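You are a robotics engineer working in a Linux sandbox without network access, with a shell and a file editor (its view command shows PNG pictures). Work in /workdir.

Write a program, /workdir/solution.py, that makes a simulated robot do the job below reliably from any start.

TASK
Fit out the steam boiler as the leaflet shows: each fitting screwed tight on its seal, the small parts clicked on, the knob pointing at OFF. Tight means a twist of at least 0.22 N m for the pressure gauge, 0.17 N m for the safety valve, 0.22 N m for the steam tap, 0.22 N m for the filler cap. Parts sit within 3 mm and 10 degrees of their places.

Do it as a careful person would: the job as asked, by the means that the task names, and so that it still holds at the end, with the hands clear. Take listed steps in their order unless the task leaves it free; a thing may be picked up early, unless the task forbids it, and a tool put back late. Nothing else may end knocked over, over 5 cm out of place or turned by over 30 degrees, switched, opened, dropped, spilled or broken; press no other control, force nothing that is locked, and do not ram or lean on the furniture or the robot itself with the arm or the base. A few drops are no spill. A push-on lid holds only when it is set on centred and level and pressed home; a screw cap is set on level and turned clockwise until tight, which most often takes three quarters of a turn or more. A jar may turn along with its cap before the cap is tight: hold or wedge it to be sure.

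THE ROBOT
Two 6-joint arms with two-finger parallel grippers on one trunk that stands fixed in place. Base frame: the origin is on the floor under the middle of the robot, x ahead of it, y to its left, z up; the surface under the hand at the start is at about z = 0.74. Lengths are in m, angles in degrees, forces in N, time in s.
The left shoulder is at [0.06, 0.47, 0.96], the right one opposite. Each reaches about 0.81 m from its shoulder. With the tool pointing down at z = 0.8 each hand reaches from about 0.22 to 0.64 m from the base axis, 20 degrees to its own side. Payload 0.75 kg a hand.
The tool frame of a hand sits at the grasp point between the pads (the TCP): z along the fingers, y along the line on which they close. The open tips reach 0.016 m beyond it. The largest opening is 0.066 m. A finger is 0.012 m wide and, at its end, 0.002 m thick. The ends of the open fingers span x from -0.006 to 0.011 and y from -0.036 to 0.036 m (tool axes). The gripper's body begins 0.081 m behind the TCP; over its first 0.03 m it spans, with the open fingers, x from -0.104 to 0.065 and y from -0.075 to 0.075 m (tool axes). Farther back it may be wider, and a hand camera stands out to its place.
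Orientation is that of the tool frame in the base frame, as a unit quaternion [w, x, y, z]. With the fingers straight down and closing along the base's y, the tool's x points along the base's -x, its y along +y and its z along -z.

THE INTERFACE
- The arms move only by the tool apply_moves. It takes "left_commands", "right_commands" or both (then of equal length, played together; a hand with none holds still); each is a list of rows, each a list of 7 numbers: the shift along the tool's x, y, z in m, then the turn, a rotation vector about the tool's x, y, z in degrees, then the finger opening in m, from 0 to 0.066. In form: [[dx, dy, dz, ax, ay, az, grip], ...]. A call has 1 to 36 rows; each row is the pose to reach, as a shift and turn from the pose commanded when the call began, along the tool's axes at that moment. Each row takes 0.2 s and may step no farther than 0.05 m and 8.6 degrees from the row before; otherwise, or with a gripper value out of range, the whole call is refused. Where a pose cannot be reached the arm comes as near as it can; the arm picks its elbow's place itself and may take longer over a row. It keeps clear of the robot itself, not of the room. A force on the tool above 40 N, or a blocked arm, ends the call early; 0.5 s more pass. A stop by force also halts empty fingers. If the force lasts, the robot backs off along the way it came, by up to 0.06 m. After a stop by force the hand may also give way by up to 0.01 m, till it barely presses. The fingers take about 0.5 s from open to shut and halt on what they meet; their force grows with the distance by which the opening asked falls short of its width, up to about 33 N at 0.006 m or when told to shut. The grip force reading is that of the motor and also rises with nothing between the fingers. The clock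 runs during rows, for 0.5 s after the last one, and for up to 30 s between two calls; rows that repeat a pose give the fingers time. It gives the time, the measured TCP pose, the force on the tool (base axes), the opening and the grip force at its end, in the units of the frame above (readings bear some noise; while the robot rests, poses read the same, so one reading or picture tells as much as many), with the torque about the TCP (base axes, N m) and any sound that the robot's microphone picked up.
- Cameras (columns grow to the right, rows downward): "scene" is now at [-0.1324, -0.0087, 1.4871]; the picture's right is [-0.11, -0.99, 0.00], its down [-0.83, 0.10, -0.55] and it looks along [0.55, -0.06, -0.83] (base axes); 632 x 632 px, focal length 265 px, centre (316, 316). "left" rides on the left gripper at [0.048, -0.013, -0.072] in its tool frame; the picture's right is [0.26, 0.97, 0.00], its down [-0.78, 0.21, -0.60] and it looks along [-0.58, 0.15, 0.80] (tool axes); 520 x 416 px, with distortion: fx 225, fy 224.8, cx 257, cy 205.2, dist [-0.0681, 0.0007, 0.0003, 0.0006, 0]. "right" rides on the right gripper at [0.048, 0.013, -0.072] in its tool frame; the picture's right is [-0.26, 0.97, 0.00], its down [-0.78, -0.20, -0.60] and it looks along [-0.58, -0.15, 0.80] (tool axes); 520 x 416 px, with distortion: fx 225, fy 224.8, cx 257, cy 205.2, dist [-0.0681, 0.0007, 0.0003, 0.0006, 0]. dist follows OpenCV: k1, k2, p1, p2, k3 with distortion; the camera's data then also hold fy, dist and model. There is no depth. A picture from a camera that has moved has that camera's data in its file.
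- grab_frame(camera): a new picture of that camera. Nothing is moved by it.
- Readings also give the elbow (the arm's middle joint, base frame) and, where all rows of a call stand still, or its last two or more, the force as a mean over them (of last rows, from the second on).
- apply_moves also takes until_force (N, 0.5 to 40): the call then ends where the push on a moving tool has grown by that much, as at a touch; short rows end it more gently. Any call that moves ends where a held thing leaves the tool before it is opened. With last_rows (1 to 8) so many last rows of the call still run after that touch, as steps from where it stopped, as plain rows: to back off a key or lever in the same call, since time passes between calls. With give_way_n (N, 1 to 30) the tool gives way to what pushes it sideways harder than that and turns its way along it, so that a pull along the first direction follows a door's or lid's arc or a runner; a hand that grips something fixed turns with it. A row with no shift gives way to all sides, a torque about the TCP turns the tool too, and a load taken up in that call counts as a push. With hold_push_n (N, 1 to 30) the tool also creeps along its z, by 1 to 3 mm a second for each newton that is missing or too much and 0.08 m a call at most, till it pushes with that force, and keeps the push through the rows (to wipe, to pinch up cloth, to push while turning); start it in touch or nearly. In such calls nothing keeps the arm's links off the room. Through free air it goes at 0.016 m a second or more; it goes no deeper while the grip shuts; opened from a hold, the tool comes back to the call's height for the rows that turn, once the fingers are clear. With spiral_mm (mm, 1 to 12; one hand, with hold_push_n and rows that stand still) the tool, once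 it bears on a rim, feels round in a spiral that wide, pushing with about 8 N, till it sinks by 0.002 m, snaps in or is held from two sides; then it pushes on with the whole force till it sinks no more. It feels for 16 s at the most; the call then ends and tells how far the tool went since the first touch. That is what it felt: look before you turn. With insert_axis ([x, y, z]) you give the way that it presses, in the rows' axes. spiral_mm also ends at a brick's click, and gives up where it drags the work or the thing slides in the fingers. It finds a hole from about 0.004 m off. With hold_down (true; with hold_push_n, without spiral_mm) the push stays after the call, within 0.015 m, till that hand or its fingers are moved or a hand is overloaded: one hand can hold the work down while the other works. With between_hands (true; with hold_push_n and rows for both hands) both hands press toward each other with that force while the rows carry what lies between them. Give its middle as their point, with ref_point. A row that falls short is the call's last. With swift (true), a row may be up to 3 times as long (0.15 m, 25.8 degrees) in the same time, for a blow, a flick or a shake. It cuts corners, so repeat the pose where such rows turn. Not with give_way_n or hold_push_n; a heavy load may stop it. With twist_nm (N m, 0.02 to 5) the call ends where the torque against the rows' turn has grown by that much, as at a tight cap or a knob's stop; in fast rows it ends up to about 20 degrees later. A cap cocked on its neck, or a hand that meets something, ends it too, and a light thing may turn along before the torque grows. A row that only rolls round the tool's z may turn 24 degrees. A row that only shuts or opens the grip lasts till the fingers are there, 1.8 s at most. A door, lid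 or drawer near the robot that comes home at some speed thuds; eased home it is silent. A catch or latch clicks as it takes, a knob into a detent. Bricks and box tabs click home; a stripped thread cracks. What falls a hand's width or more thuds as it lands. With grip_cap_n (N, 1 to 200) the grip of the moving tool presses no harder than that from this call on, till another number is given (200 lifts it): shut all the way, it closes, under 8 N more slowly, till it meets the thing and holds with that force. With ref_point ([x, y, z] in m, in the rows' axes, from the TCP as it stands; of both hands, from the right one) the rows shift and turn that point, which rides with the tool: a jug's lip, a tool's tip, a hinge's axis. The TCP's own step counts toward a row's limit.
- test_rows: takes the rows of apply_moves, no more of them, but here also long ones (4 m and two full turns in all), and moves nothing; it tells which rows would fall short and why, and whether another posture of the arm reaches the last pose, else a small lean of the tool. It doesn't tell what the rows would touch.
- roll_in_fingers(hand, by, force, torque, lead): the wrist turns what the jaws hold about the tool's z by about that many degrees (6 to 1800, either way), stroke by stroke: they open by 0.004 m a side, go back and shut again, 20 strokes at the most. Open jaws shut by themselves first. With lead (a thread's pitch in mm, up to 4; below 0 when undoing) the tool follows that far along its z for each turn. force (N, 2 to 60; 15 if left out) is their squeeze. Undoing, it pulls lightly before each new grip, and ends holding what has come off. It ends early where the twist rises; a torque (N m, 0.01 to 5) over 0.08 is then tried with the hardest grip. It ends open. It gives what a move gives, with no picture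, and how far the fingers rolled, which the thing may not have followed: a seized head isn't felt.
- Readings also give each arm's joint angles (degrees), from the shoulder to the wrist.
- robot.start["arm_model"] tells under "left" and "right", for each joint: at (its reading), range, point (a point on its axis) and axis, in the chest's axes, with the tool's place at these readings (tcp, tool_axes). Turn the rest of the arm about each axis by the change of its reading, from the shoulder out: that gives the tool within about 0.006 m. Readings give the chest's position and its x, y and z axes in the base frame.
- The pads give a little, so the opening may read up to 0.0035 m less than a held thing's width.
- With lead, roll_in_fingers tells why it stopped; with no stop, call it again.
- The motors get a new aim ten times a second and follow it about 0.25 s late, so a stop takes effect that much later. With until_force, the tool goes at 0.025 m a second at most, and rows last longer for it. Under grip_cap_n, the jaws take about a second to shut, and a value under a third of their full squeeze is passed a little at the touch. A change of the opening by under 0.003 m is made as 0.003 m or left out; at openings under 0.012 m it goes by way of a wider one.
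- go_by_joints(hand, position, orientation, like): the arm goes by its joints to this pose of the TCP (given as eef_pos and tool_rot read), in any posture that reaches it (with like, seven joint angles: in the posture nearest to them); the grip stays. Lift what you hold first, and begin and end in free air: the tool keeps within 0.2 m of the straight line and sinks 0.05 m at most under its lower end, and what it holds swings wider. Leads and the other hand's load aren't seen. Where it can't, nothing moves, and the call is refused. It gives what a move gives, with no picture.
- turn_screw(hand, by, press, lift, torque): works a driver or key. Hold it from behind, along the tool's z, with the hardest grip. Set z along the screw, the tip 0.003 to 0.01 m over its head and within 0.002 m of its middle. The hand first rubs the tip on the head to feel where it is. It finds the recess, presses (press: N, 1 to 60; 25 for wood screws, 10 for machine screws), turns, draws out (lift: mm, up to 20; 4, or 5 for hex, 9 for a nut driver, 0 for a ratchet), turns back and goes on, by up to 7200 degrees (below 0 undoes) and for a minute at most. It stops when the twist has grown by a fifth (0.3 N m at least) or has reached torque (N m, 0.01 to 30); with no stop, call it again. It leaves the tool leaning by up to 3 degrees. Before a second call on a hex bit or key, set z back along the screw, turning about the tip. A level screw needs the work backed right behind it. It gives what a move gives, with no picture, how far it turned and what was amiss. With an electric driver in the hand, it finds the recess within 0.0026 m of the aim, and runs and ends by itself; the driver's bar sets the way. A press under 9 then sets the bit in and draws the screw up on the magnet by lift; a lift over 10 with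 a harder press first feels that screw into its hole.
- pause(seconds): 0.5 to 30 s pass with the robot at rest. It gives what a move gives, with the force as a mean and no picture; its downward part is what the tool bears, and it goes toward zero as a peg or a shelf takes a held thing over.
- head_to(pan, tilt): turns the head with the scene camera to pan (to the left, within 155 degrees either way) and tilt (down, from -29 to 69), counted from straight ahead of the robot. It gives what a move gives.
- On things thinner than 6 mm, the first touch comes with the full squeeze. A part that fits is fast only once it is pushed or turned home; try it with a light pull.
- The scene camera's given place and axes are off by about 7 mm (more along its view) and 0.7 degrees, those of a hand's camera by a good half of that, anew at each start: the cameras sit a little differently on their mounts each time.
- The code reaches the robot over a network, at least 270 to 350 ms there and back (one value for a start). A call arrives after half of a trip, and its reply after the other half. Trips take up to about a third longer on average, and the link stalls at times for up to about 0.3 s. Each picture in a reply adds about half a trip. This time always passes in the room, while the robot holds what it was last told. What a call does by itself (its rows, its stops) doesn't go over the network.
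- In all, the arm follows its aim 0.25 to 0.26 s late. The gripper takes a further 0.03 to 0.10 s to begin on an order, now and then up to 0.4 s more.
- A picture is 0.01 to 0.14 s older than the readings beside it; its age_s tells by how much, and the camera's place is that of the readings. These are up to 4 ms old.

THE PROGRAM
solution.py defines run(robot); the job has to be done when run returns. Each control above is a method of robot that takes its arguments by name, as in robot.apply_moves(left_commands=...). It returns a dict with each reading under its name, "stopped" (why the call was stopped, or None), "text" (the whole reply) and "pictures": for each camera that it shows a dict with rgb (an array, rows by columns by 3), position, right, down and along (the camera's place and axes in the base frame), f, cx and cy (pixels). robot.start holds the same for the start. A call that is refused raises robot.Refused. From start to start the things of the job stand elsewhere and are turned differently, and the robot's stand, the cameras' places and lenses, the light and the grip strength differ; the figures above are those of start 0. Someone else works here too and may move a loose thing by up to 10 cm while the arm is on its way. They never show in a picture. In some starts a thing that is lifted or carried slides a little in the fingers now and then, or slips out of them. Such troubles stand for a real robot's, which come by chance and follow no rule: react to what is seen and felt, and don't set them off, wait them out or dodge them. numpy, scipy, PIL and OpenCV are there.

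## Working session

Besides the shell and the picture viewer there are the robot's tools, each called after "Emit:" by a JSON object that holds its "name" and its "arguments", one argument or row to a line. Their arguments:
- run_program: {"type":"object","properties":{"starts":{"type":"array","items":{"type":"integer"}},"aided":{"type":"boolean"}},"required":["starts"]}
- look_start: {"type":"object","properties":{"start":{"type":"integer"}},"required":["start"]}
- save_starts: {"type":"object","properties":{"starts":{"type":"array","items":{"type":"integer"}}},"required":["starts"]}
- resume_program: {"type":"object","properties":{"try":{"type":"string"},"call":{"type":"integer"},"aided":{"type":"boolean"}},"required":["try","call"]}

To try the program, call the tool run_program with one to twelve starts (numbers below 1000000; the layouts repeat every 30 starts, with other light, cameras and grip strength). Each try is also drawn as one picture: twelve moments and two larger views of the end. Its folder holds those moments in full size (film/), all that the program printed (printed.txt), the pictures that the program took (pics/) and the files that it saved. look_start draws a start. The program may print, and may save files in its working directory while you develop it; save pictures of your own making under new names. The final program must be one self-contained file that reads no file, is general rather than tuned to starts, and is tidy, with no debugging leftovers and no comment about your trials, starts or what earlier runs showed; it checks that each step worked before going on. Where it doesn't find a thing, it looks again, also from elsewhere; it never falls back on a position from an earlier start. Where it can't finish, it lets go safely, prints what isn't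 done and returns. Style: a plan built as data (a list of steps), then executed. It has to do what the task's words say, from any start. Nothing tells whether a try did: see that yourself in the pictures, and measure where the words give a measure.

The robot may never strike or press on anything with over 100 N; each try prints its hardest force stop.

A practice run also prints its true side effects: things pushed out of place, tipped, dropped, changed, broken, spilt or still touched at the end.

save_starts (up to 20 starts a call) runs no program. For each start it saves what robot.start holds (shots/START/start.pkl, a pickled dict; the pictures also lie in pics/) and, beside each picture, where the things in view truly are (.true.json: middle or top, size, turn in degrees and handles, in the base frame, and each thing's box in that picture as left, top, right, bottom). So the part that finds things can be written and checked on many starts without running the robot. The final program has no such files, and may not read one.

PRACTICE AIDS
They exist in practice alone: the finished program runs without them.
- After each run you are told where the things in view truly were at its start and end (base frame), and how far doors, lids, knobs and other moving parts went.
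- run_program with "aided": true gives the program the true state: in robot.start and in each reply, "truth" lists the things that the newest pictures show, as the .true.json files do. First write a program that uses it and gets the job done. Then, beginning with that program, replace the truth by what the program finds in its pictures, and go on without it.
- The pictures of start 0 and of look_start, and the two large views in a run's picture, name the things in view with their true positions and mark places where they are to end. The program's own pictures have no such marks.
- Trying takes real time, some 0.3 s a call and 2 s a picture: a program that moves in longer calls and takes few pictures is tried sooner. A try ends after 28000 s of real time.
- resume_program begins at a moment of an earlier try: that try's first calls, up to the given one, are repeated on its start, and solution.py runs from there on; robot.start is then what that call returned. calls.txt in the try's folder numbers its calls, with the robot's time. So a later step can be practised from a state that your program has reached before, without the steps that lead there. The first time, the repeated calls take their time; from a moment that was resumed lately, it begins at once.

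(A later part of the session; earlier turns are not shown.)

```bash
cd /workdir && cat src/j_hands.py
```

```text
# ---------------------------------------------------------------------------- taking and setting down


def unspun(T, like):
    """T turned about its own axis to be as near as it can to another pose."""
    return T @ rot('z', heading(T[:3, :3].T @ like[:3, 0]))


def on_boiler(site, height):
    """The pose, in the boiler's frame, of an upright thing on a site with its lower end that high (mm)."""
    return shift(*np.array([*SITES[site], height]) * MM)


class Handler(Planner):
    """Takes things, carries them and sets them down, looking before and after."""

    def set_grip(self, arm, width, force=200):
        arm.grip = width
        arm.command([arm.aim], wait=1, grip_cap_n=force)

    def shut(self, arm, thing, hold, force):
        self.set_grip(arm, 0, force)
        if abs(arm.width + 0.0015 - hold.width) > 0.0045 or arm.width < 0.002:
            raise Trouble(f'the fingers missed the {thing.name}')

    def slide(self, arm, T, pace=0.3):
        arm.insist(arm.slide(T, pace=pace))

    def rise(self, arm, height=HOVER, pace=0.3):
        self.slide(arm, arm.tool_at(lifted(arm, arm.q, height)), pace)

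    def hover(self, arm, T, opening):
        """Brings an empty hand to just above a tool pose."""
        arm.grip = arm.spread = opening
        self.go(arm, arm.joints_for(above(T, HOVER)))

    def merit(self, thing, T, view, outlines, shape=None):
        """How well a fit is borne out by edges and colours."""
        backdrop, T = Backdrop(view, self.bodies(view, [thing])), inverse(self.camera(view)) @ T
        return agreement(outlines) + 0.3 * backdrop.overlap(shape or thing.shape, T[None])[0]

    def refit(self, thing, T, views, doubt):
        """Fits a thing that is close to T, whichever way its spout or its mark points."""
        T, outlines = self.refine(thing, T, views, doubt, reaches=(8, 6, 4, 3, 2, 2))
        if thing.period >= 180:
            return self.refine(thing, self.best_spin(thing, T, views, thing.shape), views, doubt, reaches=(4, 2))
        return T, outlines

    def confirm(self, thing, views):
        """Refits a resting thing to close views of it."""
        doubt = self.rest_doubt(thing, thing.T, 0.003, 4) * [1, 1, 1, 1.5, 1.5, 1, 1]
        T, outlines = self.refit(thing, thing.T, views, doubt)
        merit = self.merit(thing, T, views[-1], outlines)
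        if merit < 0.5:
            wider = self.try_at(thing, thing.T, [Backdrop(view, self.bodies(view, [thing])) for view in views])
            merit, T = wider if wider[0] > merit + 0.05 else (merit, T)
        if merit < FAINT:
            raise Trouble(f'the {thing.name} is not where it was')
        thing.T = T

    def take(self, thing, grasp):
        arm, hold, planned, views, self.last_taken = grasp.arm, grasp.hold, thing.T, [], thing
        self.hover(arm, planned @ grasp.tool, hold.opening(0.007))
        for height in (0.016, 0.008):
            views.append(self.look(arm))
            self.confirm(thing, views)
            target = (unspun(thing.T, planned) if hold.any_spin else thing.T) @ grasp.tool
            if norm(gap(target, planned @ grasp.tool)[3:]) > 35:
                raise Trouble(f'the {thing.name} lies otherwise than it seemed')
            self.slide(arm, above(target, height), 0.1)
        arm.home_in(target, grasp.point, (0.6 if hold.loose else 0.8) * MM)
        if hold.loose:
            self.set_grip(arm, hold.width + 0.004)
            self.set_grip(arm, hold.width)
        else:
            self.shut(arm, thing, hold, thing.squeeze)
        in_hand = inverse(arm.tool) @ (thing.T if thing.period else unspun(thing.T, planned))
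        off_centre = apply(in_hand @ grasp.tool, grasp.point)[1]
        arm.held, arm.grasp, arm.in_hand = thing, grasp, shift(y=-off_centre) @ in_hand
        if thing.is_ring:
            arm.ease_up(7 * MM, grasp.point)
        self.rise(arm, pace=0.12)
        view = self.look(arm)
        try:
            self.check_hand(arm, view)
        except Trouble:
            self.confirm(thing, [view])
            arm.held = None
            raise Trouble(f'the {thing.name} has stayed where it was') from None

    def check_hand(self, arm, view):
        """Measures how the held thing sits between the fingers, searching farther where it may have slid or swung."""
        thing, grasp, guess, back = arm.held, arm.grasp, arm.in_hand, inverse(arm.mount)
        pivot, others = apply(grasp.tool, grasp.point), self.bodies(view, [thing])
        doubt = np.diag([2 * MM, 0.5 * MM, 2 * MM, 6 if grasp.hold.aside else 1.5, 5, 1.5, 4]) ** 2
        shapes, backdrop = [thing.shape], Backdrop(view, others)
        if arm.cradling:
            most = 2 * thing.radius - arm.width
            shapes = [thing.shape.squashed(guess[1, :3], max(0, most - less * MM)) for less in (0, 1.2, 2.4, 3.6)]

        def place(x):
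            return back @ vary(guess, pivot, x)

        def judged(shape, start, spread):
            x, _, outlines = fit([(view, shape, place, others)], spread, start, (9, 7, 5, 3, 2, 2))
            return self.merit(thing, arm.tool @ vary(guess, pivot, x), view, outlines, shape), tuple(x)

        merit, x = max(judged(shape, None, doubt) for shape in shapes)
        if merit < (SURE if thing.is_ring else LIKELY):
            start = search(lambda x: backdrop.overlap(thing.shape, place(x)), 4 * doubt)[0]
            wider = max(judged(shape, start, 4 * doubt) for shape in shapes)
            merit, x = wider if wider[0] > merit + 0.08 else (merit, x)
        if merit < (0.5 if arm.cradling else 0.15):
            raise Trouble(f'the {thing.name} is not seen in the hand')
        T = vary(guess, pivot, np.array(x))
        arm.in_hand = view.in_hand = T if thing.period else unspun(T, inverse(grasp.tool))

    def let_go(self, arm):
        thing = arm.held
        thing.T, arm.held = arm.tool @ arm.in_hand, None
        self.set_grip(arm, arm.grasp.hold.opening(0.004), thing.squeeze)
        self.rise(arm)

    def landing(self, arm, place):
        """The tool pose that sets the held thing at a place, as nearly so as leaves the hand room and reach."""
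        thing, planned, bulks = arm.held, place @ arm.grasp.tool, self.bulks()
        slip, pivot = gap(place @ inverse(arm.in_hand), planned), apply(planned, arm.grasp.point)
        for share in (0,) if arm.grasp.hold.roll else (1, 0.6, 0.3, 0):
            T = nudge(planned, slip * share * [0, 0, 0, 1, 1, 1], pivot)
            T = pose(apply(place, thing.middle) - apply(T @ arm.in_hand, thing.middle)) @ T
            tips = apply(T, hand_balls(arm.width)[:6, :3] * np.array([[[1, 1, 1]], [[1, -1, 1]]]))[..., 2].min()
            T = above(T, TABLE - min(thing.lowest(T @ arm.in_hand) + 0.5 * MM, tips))
            if clearance(T, hand_balls(arm.width + 0.008), bulks)[0] > MM and slack(arm.joints_for(T)) > 2:
                break
        return T

    def set_down(self, arm, place, looking=True):
        """Sets the held thing on the table."""
        thing, drop = arm.held, place @ arm.grasp.hold.drops[arm.grasp.index[3]]
        self.go(arm, arm.joints_for(above(self.landing(arm, drop), HOVER)))
        if looking:
            self.check_hand(arm, self.look(arm))
        target = self.landing(arm, drop)
        try:
            self.slide(arm, above(target, 0.01), 0.15)
            arm.sink(target, apply(arm.in_hand, thing.middle))
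        except Trouble:
            if arm.held.lowest(arm.tool @ arm.in_hand) > TABLE + 0.025:
                raise
            arm.relax()
        self.let_go(arm)
        thing.T = pose((thing.centre - apply(drop, thing.middle)) * [1, 1, 0]) @ place
        if looking:
            self.confirm(thing, [self.look(arm)])

    def bring(self, thing, goals):
        """Gets a thing into a hand that suits one of the goals, which are poses with the costs of the grasps there;
        returns that arm and that pose."""
        self.dislodge(thing)
        for _ in range(5):
            cost, grasp, place, final = self.plan_transfer(thing, goals, self.bulks([thing]))
            if np.isinf(cost):
                raise Trouble(f'no hand can bring the {thing.name} to its place')
            thing.trying = [grasp.index]
            self.take(thing, grasp)
            if final:
                return grasp.arm, place
            self.set_down(grasp.arm, place)
        raise Trouble(f'the {thing.name} does not come to lie well')

    def move_aside(self, thing):
        self.dislodge(thing)
        self.set_down(*self.bring(thing, self.stops(thing, self.bulks(), True, thing.tilts[:1])))

    def takeable(self, thing):
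        return thing.T is not None and not thing.fitted \
            and self.taking_costs(thing, thing.T, self.bulks([thing])).min() < TAKEABLE

    def shove(self, thing, shove):
        arm, planned, end = shove.pusher.arm, thing.centre, shove.pusher.end
        q, start = arm.joints_for(shove.tool), apply(shove.tool, end)
        lift = UP * max(HOVER, thing.surface(thing.T)[:, 2].max() + 0.02 - start[2])
        arm.grip = 0
        self.go(arm, q + stiff_step(arm.side, q, end, lift))
        arm.relax()
        view = self.look(arm)
        if arm.held is not None:
            self.check_hand(arm, view)
            end = pusher(arm, arm.held, arm.in_hand).end
        with suppress(Trouble):  # the pusher may hide the thing
            self.confirm(thing, [view])
        start += (thing.centre - planned) * [1, 1, 0]
        arm.creep(start + lift - 0.01 * UP, end)
        arm.sink(pose(start + MM * UP - apply(arm.tool, end)) @ arm.tool, end)
        for length, height in ((SHOVE, 0), (SHOVE - 0.014, 0.1), (SHOVE - 0.014, 1)):
            arm.creep(start + shove.way * length + lift * height, end)
        thing.T = pose(shove.way * (SHOVE - 0.01)) @ thing.T
        self.find(thing, views=[self.look(arm)])

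    def pry(self, ring):
        """Lifts one side of a ring over the top of its peg with one fingertip, and tips it off."""
        arm, tip, tools, frame = self.plan_pry(ring, self.bulks([ring]))
        self.hover(arm, frame @ tools[0], PRYING)
        views, board = [], self.things['seal board']
        for height in (0.02, 0.012):
            views.append(self.look(arm))
            self.confirm(ring, views)
            frame[:3, 3] = *ring.T[:2, 3], np.clip(ring.T[2, 3] - TABLE - PEG_SEAT, -MM, MM) + TABLE + PEG_SEAT
            self.slide(arm, above(frame @ tools[0], height), 0.1)
        for tool in tools[:2]:
            arm.home_in(frame @ tool, tip, 1.2 * MM)
        arm.ease_up(6 * MM, tip)
        for tool in tools[2:]:
            self.slide(arm, frame @ tool, 0.04)
        self.rise(arm, pace=0.1)
        before = board.centre
        self.find(ring)
        self.dragged += board.centre - before

    def dislodge(self, thing):
        """Shoves a thing that no hand can take till one can: with the fingertips, or else with a long part as a rake.
        Parts that are in the way of that are moved aside. A ring is pried off its peg."""
        shoves, moved = 0, [thing]
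        for _ in range(4):
            if on_peg(thing, thing.T) and not self.takeable(thing):
                self.pry(thing)
        while not self.takeable(thing):
            bulks, shoves = self.bulks([thing]), shoves + 1
            escapes = self.escapes(thing, bulks)
            shove = self.plan_shove([pusher(arm, arm.held, arm.in_hand) for arm in self.arms.values()], thing, escapes, bulks)
            if shove.pusher and shoves < 16:
                self.shove(thing, shove)
            elif self.taking_costs(thing, thing.T, bulks).min() < np.inf:
                break
            elif shoves >= 16 or not self.get_help(thing, escapes, moved):
                raise Trouble(f'no hand can get at the {thing.name}')
        if shoves:
            self.clear_hands()

    def get_help(self, thing, escapes, moved):
        """Takes a rake with which the thing can be shoved, or else moves one more of its neighbours aside."""
        self.clear_hands()
        for rake in (self.things[name] for name in RAKES):
            if self.takeable(rake):
                goals = [(rake.T, self.rake_costs(rake, thing, escapes, self.bulks([thing, rake])))]
                if self.plan_transfer(rake, goals, self.bulks([rake]))[0] < np.inf:
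                    return self.bring(rake, goals)
        for other in sorted(self.placed(moved), key=lambda other: norm(other.centre - thing.centre)):
            if norm(other.centre - thing.centre) < 0.2 and other.holds and not on_peg(other, other.T) and self.takeable(other):
                moved.append(other)
                self.move_aside(other)
                return True
        return False

    def clear_hands(self):
        """Gets the hands empty and up in free air; returns the places where what they held may be."""
        places = []
        for arm in self.arms.values():
            thing, low = arm.held, arm.tool[2, 3] < 0.98
            if low or thing is not None:
                arm.relax()
            if thing is not None:
                places.append(apply(arm.tool @ arm.in_hand, thing.middle))
                arm.held = thing if arm.width > 0.002 else None
            if arm.held is None and arm.grip < arm.spread:
                self.set_grip(arm, arm.spread)
            if low and not arm.slide(arm.tool_at(lifted(arm, arm.q, HOVER)), pace=0.12):
                arm.relax()
                arm.held = None
                self.set_grip(arm, min(arm.spread + 0.01, WIDE))
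                self.rise(arm, pace=0.12)
            if arm.held is not None:
                cost, place = min(((costs[arm.grasp.index], T) for T, costs in self.stops(thing, self.bulks(), True)),
                                  key=lambda stop: stop[0])
                self.set_down(arm, place if np.isfinite(cost) else thing.T, looking=False)
                places.append(thing.centre)
            if arm.tool[2, 3] < 0.96:
                self.travel(arm, lifted(arm, arm.q, 0.08), None)
        return places

    def boiler_seen(self, view, site):
        """The boiler's pose as this one view shows it, which holds for small moves of that arm."""
        guess, back, centre = self.boiler, inverse(self.camera(view)), np.r_[SITES[site], 0] * MM
        doubt, others = np.diag([1.5 * MM] * 3 + [0.5] * 3 + [0.01]) ** 2, self.boiler_target(view)[3]

        def place(x):
            return back @ vary(guess, centre, x)

        x = fit([(view, BOILER_MARKS, place, others + [(BOILER_CASE, back @ guess)])], doubt, reaches=(7, 5, 3, 2))[0]
        return vary(guess, centre, fit([(view, BOILER, place, others)], doubt, x, (2, 2))[0])

    def sight(self, arm, site, rest):
        """Looks at the held thing and the boiler; returns the tool pose that puts the thing at a pose on a site."""
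        view = self.look(arm)
        self.check_hand(arm, view)
        target = self.boiler_seen(view, site) @ rest @ inverse(arm.in_hand)
        if clearance(target, hand_balls(arm.width), self.bulks())[0] < -3 * MM or slack(arm.joints_for(target)) < -6:
            raise Trouble(f'the {arm.held.name} sits badly in the hand')
        return target

    def line_up(self, arm, site, rest, entry):
        """Brings the held thing over a site, its lower end just above the entry; returns the tool pose at which
        it would rest there in a pose given in the boiler's frame."""
        clear = entry - arm.held.lowest(rest)
        self.go(arm, arm.joints_for(above(self.boiler @ rest @ inverse(arm.in_hand), clear + 0.03)))
        for tries in range(4):
            for height, across in ((14, 3), (4, 1.5), (3, 0.45)):
                target = self.sight(arm, site, rest)
                arm.home_in(above(target, clear + height * MM), arm.in_hand[:3, 3], across * MM)
            if norm(arm.error(target, arm.in_hand[:3, 3])[:2]) < (0.7 + 0.3 * tries) * MM:
                return target
            self.rise(arm, 0.022)
        raise Trouble(f'the {arm.held.name} does not come into line')

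    def inspect(self, arm, thing, site):
        """Looks for a thing at each height at which it may be on its site; returns its pose from that site."""
        view = self.look(arm)
        seen = self.boiler_seen(view, site) @ inverse(self.boiler)
        doubt, best = np.array([0.8 * MM, 0.8 * MM, 2.5 * MM, 4, 4, 0.1, 8]), (0.0, None)
        for start in sorted(thing.haunts, key=lambda T: abs(T[2, 3] - thing.T[2, 3])):
            if best[0] < SURE or thing.is_ring:
                T, outlines = self.refit(thing, seen @ unspun(start, thing.T), [view], doubt)
                best = max(best, (self.merit(thing, T, view, outlines), T), key=lambda found: found[0])
        merit, T = best
        if merit < FAINT:
            raise Trouble(f'the {thing.name} is not seen on its site')
        thing.T = inverse(seen) @ T
        return inverse(self.boiler @ on_boiler(site, 0)) @ thing.T
```

```bash
cd /workdir && cat src/k_mates.py src/l_plan.py src/m_run.py
```

```text
# ---------------------------------------------------------------------------- fitting things on the boiler

THREAD_TURN = 1080
MOST_TWIST = 0.3
NIP = 8
TRIES = 7


class Fitter(Handler):
    """The ways in which a part goes on: each takes up the work wherever it stands."""

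    def is_on(self, thing, step):
        T = inverse(self.boiler @ on_boiler(step.site, 0)) @ thing.T
        highest = max((step.entry + step.rest) / 2, step.rest + 4) * MM
        return not thing.jammed and norm(T[:2, 3]) < 3 * MM and T[2, 3] < highest and tilt_of(T) < 24

    def check_seated(self, thing, step, T, within):
        if abs(T[2, 3] - step.seat * MM) > within or not self.is_on(thing, step):
            raise Trouble(f'the {thing.name} is not down on its seat')

    def fetch(self, thing, step):
        """Gets a part into a hand; returns that arm and the pose, in the boiler's frame, that it is to rest in."""
        thing.jammed, thing.turned = False, 0
        goal = self.boiler @ on_boiler(step.site, step.rest)
        arm, rest = self.bring(thing, self.by_spin(thing, goal, step.spins, self.bulks([thing])))
        return arm, inverse(self.boiler) @ rest

    def lay_ready(self, thing, step):
        """Moves a part into the open if no hand could take it once the parts before it are on the boiler."""
        before = {self.things[other.part]: self.boiler @ on_boiler(other.site, other.seat)
                  for other in FITTING[:[other.part for other in FITTING].index(step.part)]}
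        bulks = self.bulks([thing, *before]) + [bulk.moved(T) for other, T in before.items() for bulk in other.bulks]
        if self.taking_costs(thing, thing.T, bulks).min() > TAKEABLE - 0.4:
            self.move_aside(thing)

    def insert(self, thing, step):
        """Brings a part and slides it on till it rests, feeling round where it does not go on at once; returns
        the arm and the tool pose at which the part would be home."""
        (arm, rest), depth = self.fetch(thing, step), (step.entry - step.rest) * MM
        for _ in range(3):
            target, end = self.line_up(arm, step.site, rest, step.entry * MM), arm.in_hand[:3, 3]
            left = arm.sink(target, end, patience=2)
            if left > depth / 2:
                target = arm.rub(target, end)
                left = arm.sink(target, end, patience=2)
            if left < depth / 2:
                return arm, pose(UP * (step.seat - step.rest) * MM - arm.error(target, end)[:3] * [1, 1, 0]) @ target
            arm.relax()
            self.rise(arm, 0.025)
        raise Trouble(f'the {thing.name} does not go on')

    def press(self, thing, step, width, across=0 * UP, aside=0 * UP, **forces):
        """Presses a part home with the fingertips that far apart (mm); returns the arm and the height left."""
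        hold, seat = Hold(thing.height / MM, width, 0, leans=(0, 60)), self.boiler @ on_boiler(step.site, step.seat)
        bulks = [bulk for bulk in self.bulks([thing]) if norm(bulk.T[:2, 3] - seat[:2, 3]) > 0.002]
        grasp = self.best_grasp(hold, seat, bulks, across)
        arm, clear = grasp.arm, (step.rest - step.seat + 4) * MM
        self.hover(arm, above(seat @ grasp.tool, clear - 0.015), hold.width)
        for height, within in ((0.01, 3 * MM), (0, 0.8 * MM)):
            target = self.boiler_seen(self.look(arm), step.site) @ inverse(self.boiler) @ pose(aside) @ seat @ grasp.tool
            arm.home_in(above(target, clear + height), grasp.point, within)
        left = arm.push(target, grasp.point, **forces)
        self.set_grip(arm, hold.opening(0.005))
        self.rise(arm, pace=0.15)
        self.set_grip(arm, WIDE)
        thing.T = unspun(above(seat, max(left, 0)), thing.T)
        return arm, left

    def slip_over(self, thing, step):
        """Slips a ring over the tip of its stud, and lets go only when it is seen to be in line."""
        arm, rest = self.fetch(thing, step)
        target = self.line_up(arm, step.site, rest, step.entry * MM)
        for _ in range(4):
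            arm.sink(above(target, -MM), arm.in_hand[:3, 3], patience=2)
            view = self.look(arm)
            self.check_hand(arm, view)
            error = gap(self.boiler_seen(view, step.site) @ rest, arm.tool @ arm.in_hand)
            if norm(error[:2]) < 1.1 * MM and norm(error[3:5]) < 21:
                self.let_go(arm)
                return self.inspect(arm, thing, step.site)
            target = pose(error[:3]) @ arm.tool
            arm.home_in(above(target, -error[2]), arm.in_hand[:3, 3], 0.3 * MM)
        raise Trouble(f'the {thing.name} does not come into line')

    def lay_seal(self, thing, step):
        """Lays a seal on its stud and presses it down, on its high and its low side if it is tilted or binds."""
        radius, hinge = thing.radius / MM, 0 * UP
        if not self.is_on(thing, step):
            self.slip_over(thing, step)
        for _ in range(5):
            if not self.is_on(thing, step):
                raise Trouble(f'the {thing.name} is not on its stud')
            slope = thing.T[:3, 2] * [1, 1, 0]
            hinge = unit(np.cross(UP, slope)) if norm(slope) > 0.17 else hinge
            arm, left = self.press(thing, step, 2 * radius - 8.2, hinge, slope * thing.height, hardest=21, enough=12)
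            T, hinge = self.inspect(arm, thing, step.site), arm.tool[:3, 1]
            if left < 2 * MM:
                return self.check_seated(thing, step, T, 3.5 * MM)
        thing.jammed = True
        raise Trouble(f'the {thing.name} does not go down')

    def drop_in(self, thing, step):
        arm, _ = self.insert(thing, step)
        self.let_go(arm)
        self.check_seated(thing, step, self.inspect(arm, thing, step.site), 3 * MM)

    def click_on(self, thing, step):
        """Pushes a part on while it is held, and if that brings no click, harder from above."""
        arm = self.arms['left']
        clicks, seat = arm.clicks, self.boiler @ on_boiler(step.site, step.seat)
        try:
            if not thing.clicked and not self.is_on(thing, step):
                arm, target = self.insert(thing, step)
                if arm.clicks == clicks:
                    arm.push(target, arm.in_hand[:3, 3], hardest=18)
                self.let_go(arm)
            for _ in range(3):
                if thing.clicked or arm.clicks > clicks:
                    thing.T = unspun(seat, thing.T)
                    return
                arm, left = self.press(thing, step, 0, hardest=33)
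                if left < -3 * MM:
                    raise Trouble(f'the {thing.name} is not on its site')
        finally:
            thing.clicked |= arm.clicks > clicks
        thing.jammed = not thing.clicked
        raise Trouble(f'the {thing.name} does not click')

    def best_stroke(self, thing, hold, longest=300):
        """The grasp from which the longest easy turn can be made, and that turn."""
        costs = self.grasp_costs([hold], thing.T, self.bulks([thing]))
        worst, options = np.where(hold.fits, costs, np.inf), []
        for steps in range(1, longest // 15 + 1):
            worst = np.maximum(worst, np.roll(costs, steps, -1))
            options.append((worst.min() + 8 / steps, steps, worst.argmin()))
        cost, steps, index = min(options)
        if np.isinf(cost):
            raise Trouble(f'there is no room to turn the {thing.name}')
        return self.grasp_at([hold], np.unravel_index(index, costs.shape)), 15 * steps

    def look_over(self, thing, site):
        """Takes a camera over a part that can be turned; returns the part's pose from its site."""
        grasp, stroke = self.best_stroke(thing, thing.holds[0], 60)
        self.hover(grasp.arm, thing.T @ rot('z', -stroke / 2) @ grasp.tool, WIDE)
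        return self.inspect(grasp.arm, thing, site)

    def surround(self, grasp, T, site):
        """Brings open fingers down round a part at pose T; returns how its arm's camera would correct T."""
        arm = grasp.arm
        self.hover(arm, T @ grasp.tool, grasp.hold.opening(0.005))
        for height, across in ((0.012, 3 * MM), (0, 1.2 * MM)):
            seen = self.boiler_seen(self.look(arm), site) @ inverse(self.boiler)
            arm.home_in(above(seen @ T @ grasp.tool, height), grasp.point, across)
        return seen

    def swing(self, grasp, T, start, end, lead=0.0, **options):
        """Turns the hand clockwise round the axis of pose T; returns the angle that it got to."""
        arm, angles = grasp.arm, np.linspace(start, end, int(abs(end - start) / 2) + 2)
        path = arm.joints_for(T @ shift(z=-lead * (angles - start) / 360) @ rot('z', -angles) @ grasp.tool)
        return end if arm.follow(path[1:], **options) else angles[np.abs(path - arm.q).sum(1).argmin()]

    def clamp(self, thing, grasp):
        """Grips a part for turning, no harder than lets it slip before a thread can come to harm."""
        self.shut(grasp.arm, thing, grasp.hold, (1.1 + 0.1 * thing.misses) / grasp.hold.width)

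    def unclamp(self, grasp):
        if not grasp.arm.in_step:
            grasp.arm.relax()
        self.set_grip(grasp.arm, grasp.hold.opening(0.004))

    def wrench(self, thing, grasp, T, stroke, pace, lead=0.0):
        """Grips a part, turns it and lets it go; returns the angle turned, and whether the twist stopped the hand."""
        self.clamp(thing, grasp)
        angle = self.swing(grasp, T, 0, stroke, lead, pace=pace, twist_nm=MOST_TWIST)
        stopped = 'torque' in grasp.arm.stop
        self.unclamp(grasp)
        return angle, stopped

    def twists(self, grasp, T, stroke):
        """Makes a stroke in short turns, and yields the twist read after each; it is infinite if it stops the hand."""
        for angle in range(0, stroke, NIP):
            self.swing(grasp, T, angle, angle + NIP, pace=0.25, twist_nm=MOST_TWIST)
            yield np.inf if 'torque' in grasp.arm.stop else grasp.arm.twist(T)

    def run_down(self, thing, step):
        """Turns a part stroke by stroke till its thread is used up."""
        def place():
            height = step.seat + (step.rest - step.seat) * max(0, 1 - thing.turned / THREAD_TURN)
            return unspun(self.boiler @ on_boiler(step.site, height), thing.T)

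        thing.T, lead = place(), (step.rest - step.seat) * MM * 360 / THREAD_TURN
        grasp, stroke = self.best_stroke(thing, thing.holds[0])
        arm, seen = grasp.arm, self.surround(grasp, thing.T, step.site)
        for _ in range(THREAD_TURN // stroke + 5):
            angle, stopped = self.wrench(thing, grasp, seen @ thing.T, stroke, 0.6, lead)
            thing.turned += angle
            thing.T = place()
            if thing.turned > THREAD_TURN * (0.95 if stopped else 0.999):
                break
            if arm.in_step:
                self.swing(grasp, seen @ thing.T, angle, 0, pace=0.9)
            if not arm.in_step or norm(arm.error(seen @ thing.T @ grasp.tool, grasp.point)[:3]) > 4 * MM:
                self.rise(arm)
                seen = self.surround(grasp, thing.T, step.site)
        self.rise(arm)

    def pull_tight(self, thing, step):
        """Whether a slow stroke, with the fingers on the part's flats if it has any, meets the twist asked for,
        over what the same stroke reads in the air."""
        T = thing.T = unspun(self.boiler @ on_boiler(step.site, step.seat), thing.T)
        grasp, stroke = self.best_stroke(thing, thing.spanner or thing.holds[0], 45)
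        self.hover(grasp.arm, T @ grasp.tool, WIDE)
        idle = np.clip(list(self.twists(grasp, above(T, HOVER), stroke)), 0.05, 0.5)
        T = self.surround(grasp, T, step.site) @ T
        self.clamp(thing, grasp)
        tight = any(twist - friction > 1.25 * step.twist for twist, friction in zip(self.twists(grasp, T, stroke), idle))
        self.unclamp(grasp)
        self.rise(grasp.arm, 0.06)
        return tight

    def screw_on(self, thing, step):
        if not self.is_on(thing, step):
            self.let_go(self.insert(thing, step)[0])
        for _ in range(3):
            if thing.turned < 0.95 * THREAD_TURN:
                self.run_down(thing, step)
            proud = ramp(self.look_over(thing, step.site)[2, 3] / MM, step.seat, step.rest)
            if proud < 0.65 and self.pull_tight(thing, step):
                return
            thing.turned = THREAD_TURN * min(1 - proud, 0.7)
        thing.jammed = proud > 0.65
        raise Trouble(f'the {thing.name} does not come tight')

    def click_and_point(self, thing, step):
        """Clicks a knob on, and turns it till its mark points along the boiler's x."""
        self.click_on(thing, step)
        for _ in range(6):
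            off = heading(self.look_over(thing, step.site)[:3, 0])
            if abs(off) < 4:
                return
            thing.T = unspun(self.boiler @ on_boiler(step.site, step.seat), thing.T)
            grasp, stroke = self.best_stroke(thing, thing.holds[0], int(abs(off)) + 15)
            T = thing.T @ rot('z', -stroke * (off < 0))
            self.wrench(thing, grasp, self.surround(grasp, T, step.site) @ T, np.clip(off, -stroke, stroke), 0.2)
            self.rise(grasp.arm)
        raise Trouble(f'the {thing.name} does not point at OFF')

    def recover(self, thing):
        """Clears the hands, and finds a part again, and any other that was being handled."""
        places, other = self.clear_hands(), self.last_taken
        if other not in (None, thing) and not other.fitted:
            with suppress(Hopeless):
                self.find(other, places)
        self.last_taken = None
        if not thing.clicked and thing.turned < 180:
            self.find(thing, places)

    def carry_out(self, step):
        """Does a step; after a trouble it clears the hands, finds the part again and goes on from there."""
        thing = self.things[step.part]
        heights = np.linspace(step.seat, step.entry, int((step.entry - step.seat) / 5) + 2)
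        thing.haunts, thing.habit = [self.boiler @ on_boiler(step.site, height) for height in heights], 0.03
        if thing.is_ring:
            inner = norm(thing.shape.corners[:, :2], axis=1).min()
            for tilt in rot('y', np.array([20, 55])):  # hanging from the tip
                hang = shift(inner * (1 - tilt[0, 0]) - 0.75 * MM, 0, -0.85 * inner * tilt[0, 2]) @ tilt
                thing.haunts += list(self.boiler @ on_boiler(step.site, step.entry) @ rot('z', AZIMUTHS[::3]) @ hang)
        for thing.misses in range(TRIES):
            try:
                if thing.misses or thing.T is None:
                    self.recover(thing)
                step.action(self, thing, step)
                thing.fitted = step.action is not Fitter.lay_ready
                return True
            except Trouble as trouble:
                print(f'{step.part}, try {thing.misses + 1}: {trouble}')
                thing.trying, thing.failed = [], thing.failed + thing.trying
                if isinstance(trouble, Hopeless):
                    break
        return False

    def withdraw(self):
        """Sets down what is held and takes both hands clear."""
        self.clear_hands()
        for side, arm in self.arms.items():
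            self.travel(arm, self.rest_posture(side), None)


# ---------------------------------------------------------------------------- the job

# Heights are in mm over the boiler's top, for a part's lower end: where it enters its site, where it comes to
# rest by its own weight, and where it sits when it is home. The twist, in N m, makes a fitting tight; the spins
# are the steps of AZIMUTHS by which a part may be turned on its site.
Step = namedtuple('Step', 'action part site entry rest seat twist spins', defaults=[0, range(len(AZIMUTHS))])
FITTING = [
    Step(Fitter.lay_seal, 'black seal', 'WATER', 30.8, 30.0, 4.6),
    Step(Fitter.lay_seal, 'green seal', 'STEAM', 22.8, 22.0, 4.6),
    Step(Fitter.lay_seal, 'red seal', 'SAFETY', 22.8, 21.5, 4.6),
    Step(Fitter.lay_seal, 'blue seal', 'GAUGE', 22.8, 21.5, 4.6),
    Step(Fitter.drop_in, 'strainer', 'WATER', 30.8, 8.8, 8.8),
    Step(Fitter.screw_on, 'filler cap', 'WATER', 30.8, 14.6, 8.6, twist=0.22),
    Step(Fitter.screw_on, 'safety valve', 'SAFETY', 22.8, 13.1, 8.6, twist=0.17),
    Step(Fitter.screw_on, 'steam tap', 'STEAM', 22.8, 13.1, 8.6, twist=0.22, spins=[*range(2, 7), *range(14, 19)]),
    Step(Fitter.screw_on, 'pressure gauge', 'GAUGE', 22.8, 13.1, 8.6, twist=0.22),
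    Step(Fitter.click_on, 'red handwheel', 'STEAM', 66.1, 56.5, 55.0),
    Step(Fitter.click_on, 'green lens', 'green post', 8.6, 2.5, 0.0),
    Step(Fitter.click_on, 'red lens', 'red post', 8.6, 2.5, 0.0),
    Step(Fitter.click_on, 'blue stopper', 'OUTLET', 20.0, 5.0, 2.9),
    Step(Fitter.click_and_point, 'heat knob', 'knob pin', 11.8, 2.5, 0.0, spins=[0]),
]
PLAN = [step._replace(action=Fitter.lay_ready) for step in FITTING[6:] + FITTING[4:6]] + FITTING


def attempt(action):
    for _ in range(3):
        try:
            action()
            return True
        except Trouble as trouble:
            print(f'{action.__name__}: {trouble}')
    return False


def run(robot):
    fitter = Fitter(robot)
    if attempt(fitter.survey):
        for step in PLAN:
            if not fitter.carry_out(step) and step in FITTING:
                break
        attempt(fitter.withdraw)
    missing = [step.part for step in FITTING if not fitter.things[step.part].fitted]
    print('Not fitted: ' + ', '.join(missing) if missing else 'The boiler is fitted out.')
```

```bash
cd /workdir && sed -n 38,180p src/g_world.py
```

```text
        self.rng = np.random.default_rng(0)
        self.errors, self.doubt = np.zeros(len(DOUBT)), DOUBT
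        self.first_views, self.last_views, self.tints = {}, {}, dict.fromkeys(SIDES, 1.0)
        self.boiler_guess = self.leaflet = self.last_taken = None
        self.dragged = np.zeros(3)  # how far prying has shifted the seal board

    # The calibration

    def mount(self, side, errors):
        return nudge(nominal_mount(side), errors[..., OWN[side]][..., 6:12])

    def stand(self, side, errors):
        zero = 0 * errors[..., :1]
        footing = nudge(np.eye(4), np.concatenate([errors[..., OWN[side]][..., 12:], zero], -1), SHOULDER[side])
        whole = np.concatenate([zero, zero, errors[..., 34:37], zero], -1)
        return nudge(np.eye(4), whole, np.array([0.45, 0, TABLE])) @ footing

    def camera(self, view, errors=None):
        errors = self.errors if errors is None else errors
        tool = forward(view.side, view.read + errors[..., OWN[view.side]][..., :6])
        return self.stand(view.side, errors) @ tool @ self.mount(view.side, errors)

    def boiler_at(self, errors):
        return shift(errors[..., 37], errors[..., 38]) @ self.boiler_guess @ rot('z', errors[..., 39])

    @property
    def boiler(self):
        return self.boiler_at(self.errors)

    def adopt(self, errors, doubt):
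        self.errors, self.doubt = errors, doubt
        for side, arm in self.arms.items():
            arm.offset, arm.mount, arm.stand = errors[OWN[side]][:6], self.mount(side, errors), self.stand(side, errors)

    def calibrate(self, targets, search_with=(), least=0.25):
        """Updates the calibration from (view, shape, place, others), if the pictures bear the fit out."""
        targets = [(view, shape, lambda x, place=place: place(self.errors + x), others)
                   for view, shape, place, others in targets]
        start, reaches = None, (3, 2, 2)
        if search_with:
            backdrops = [Backdrop(view, others) for view, _, _, others in targets]
            seeds = self.rng.multivariate_normal(0 * self.errors, 0.6 * self.doubt, 500)
            start, _ = search(lambda x: np.mean([backdrop.overlap(shape, target[2](x)) for backdrop, target, shapes
                                                 in zip(backdrops, targets, search_with) for shape in shapes], 0),
                              0.3 * self.doubt, seeds, rounds=10)
            reaches = (9, 7, 5, 4, 3, 2, 2)
        x, doubt, outlines = fit(targets, self.doubt, start, reaches)
        trusted = bool(agreement(outlines) > least and sum(outline.support for outline in outlines) > 40)
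        if trusted:
            self.adopt(self.errors + x, doubt)
        return trusted

    def finger_targets(self, view):
        return [(view, finger, lambda errors, s=s: inverse(self.mount(view.side, errors)) @ shift(y=s * view.width / 2),
                 self.hand_bodies(view)[2:]) for finger, s in zip(FINGER, (1, -1))]

    def boiler_target(self, view):
        others = [body for body in self.bodies(view) if body[0] is not BOILER]
        return view, BOILER, lambda errors: inverse(self.camera(view, errors)) @ self.boiler_at(errors), others

    def calibrate_mount(self, view):
        """Fits the camera's mount to the open fingers in its picture."""
        self.first_views[view.side] = view
        self.calibrate(self.finger_targets(view), [[finger] for finger in FINGER])

    def calibrate_on_boiler(self, view, searching=False):
        view.shows_boiler = self.calibrate([self.boiler_target(view)], [[BOILER, BOILER_MARKS]] * searching)
        return view.shows_boiler

    def calibrate_afresh(self, views):
        """Solves for the whole calibration from all these views at once."""
        targets = [self.boiler_target(view) for view in views if view.shows_boiler]
        targets += [target for view in views for target in self.finger_targets(view)]
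        errors, doubt, _ = fit(targets, DOUBT, self.errors, (4, 3, 2, 2))
        self.adopt(errors, doubt)

    def calibrate_colours(self, views):
        """Takes a camera's colour cast from the boiler's grey top in its views."""
        top, colours = apply(self.boiler, np.mgrid[-0.08:0.09:0.01, -0.14:0.14:0.01, :1].reshape(3, -1).T), []
        for view in views:
            rays = unit(apply(inverse(self.camera(view)), top))
            pixels = view.project(rays)
            colours.append(view.raw[view.cells(pixels[view.contains(pixels) & (cast(self.bodies(view), rays)[1] == GREY)])])
        red, _, blue = np.median(np.vstack(colours), 0)
        self.tints[views[0].side] = np.clip(red / blue / BOILER_TINT, 0.75, 1.33)
        for view in views:
            view.balance(self.tints[view.side])

    def find_fixtures(self, picture):
        """A first place for the boiler, and the leaflet's, from a picture of the head camera."""
        view = View(picture)
        back = inverse(pose(picture['position'], np.array([picture['right'], picture['down'], picture['along']]).T))
        backdrop = Backdrop(view, [])

        def place(x, height):
            return shift(x[..., 0], x[..., 1], height + x[..., 2]) @ rot('z', x[..., 3])

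        def locate(shapes, xs, ys, height, turn_doubt):
            seeds = np.array([(x, y, 0, 0) for x in xs for y in ys])
            doubt = np.diag([0.008, 0.008, 0.005, turn_doubt]) ** 2
            x, score = search(lambda x: np.mean([backdrop.overlap(shape, back @ place(x, height))
                                                 for shape in shapes], 0), doubt, seeds)
            x += fit([(view, shapes[0], lambda dx: back @ place(x + dx, height), [])], doubt)[0]
            return place(x * [1, 1, 0, 1], height), score

        across = np.arange(-0.2, 0.21, 0.012)
        boiler, score = locate([BOILER, BOILER_MARKS], np.arange(0.36, 0.61, 0.012), across, TABLE + BOILER_HEIGHT, 1)
        self.boiler_guess = pose(boiler[:3, 3])
        self.leaflet = locate([LEAFLET], np.arange(0.64, 0.79, 0.02), across[::2], TABLE, 4)[0]
        return score > 0.05

    def refit_leaflet(self, views):
        """Places the leaflet by the hands' views, as the head's does not tell its distance well."""
        def place(x):
            return self.leaflet @ shift(x[..., 0], x[..., 1]) @ rot('z', x[..., 2])

        targets = [(view, LEAFLET, lambda x, back=inverse(self.camera(view)): back @ place(x),
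                    [body for body in self.bodies(view) if body[0] is not LEAFLET]) for view in views]
        fits = [fit(targets, np.diag([0.03, 0.02, 2]) ** 2, np.array([x, 0, 0]), (14, 9, 5, 3, 2))
                for x in (0.02, 0, -0.02, -0.04, -0.06, -0.08)]
        self.leaflet = place(max(fits, key=lambda found: agreement(found[2]))[0])

    # What stands where

    def placed(self, without=()):
        held = [arm.held for arm in self.arms.values()]
        return [thing for thing in self.things.values()
                if thing.T is not None and thing not in without and thing not in held]

    def bulks(self, without=()):
        bulks = ROOM_BULKS + [LEAFLET_BULK.moved(self.leaflet)] + [bulk.moved(self.boiler) for bulk in BOILER_BULKS]
        return bulks + [bulk.moved(thing.T) for thing in self.placed(without) for bulk in thing.bulks]

    def hand_bodies(self, view, without=()):
        back = inverse(self.arms[view.side].mount)
        load = [] if view.held is None or view.held in without else [(view.held.shape, back @ view.in_hand)]
        return [(shape, back @ shift(y=s * view.width / 2)) for pair in (FINGER, KNUCKLE)
                for shape, s in zip(pair, (1, -1))] + load

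    def bodies(self, view, without=()):
        """All known bodies in the frame of a view's camera."""
        back = inverse(self.camera(view))
        standing = [(shape, self.boiler) for shape in (BOILER, BOILER_FOOT, OFF_TABLE)]
```

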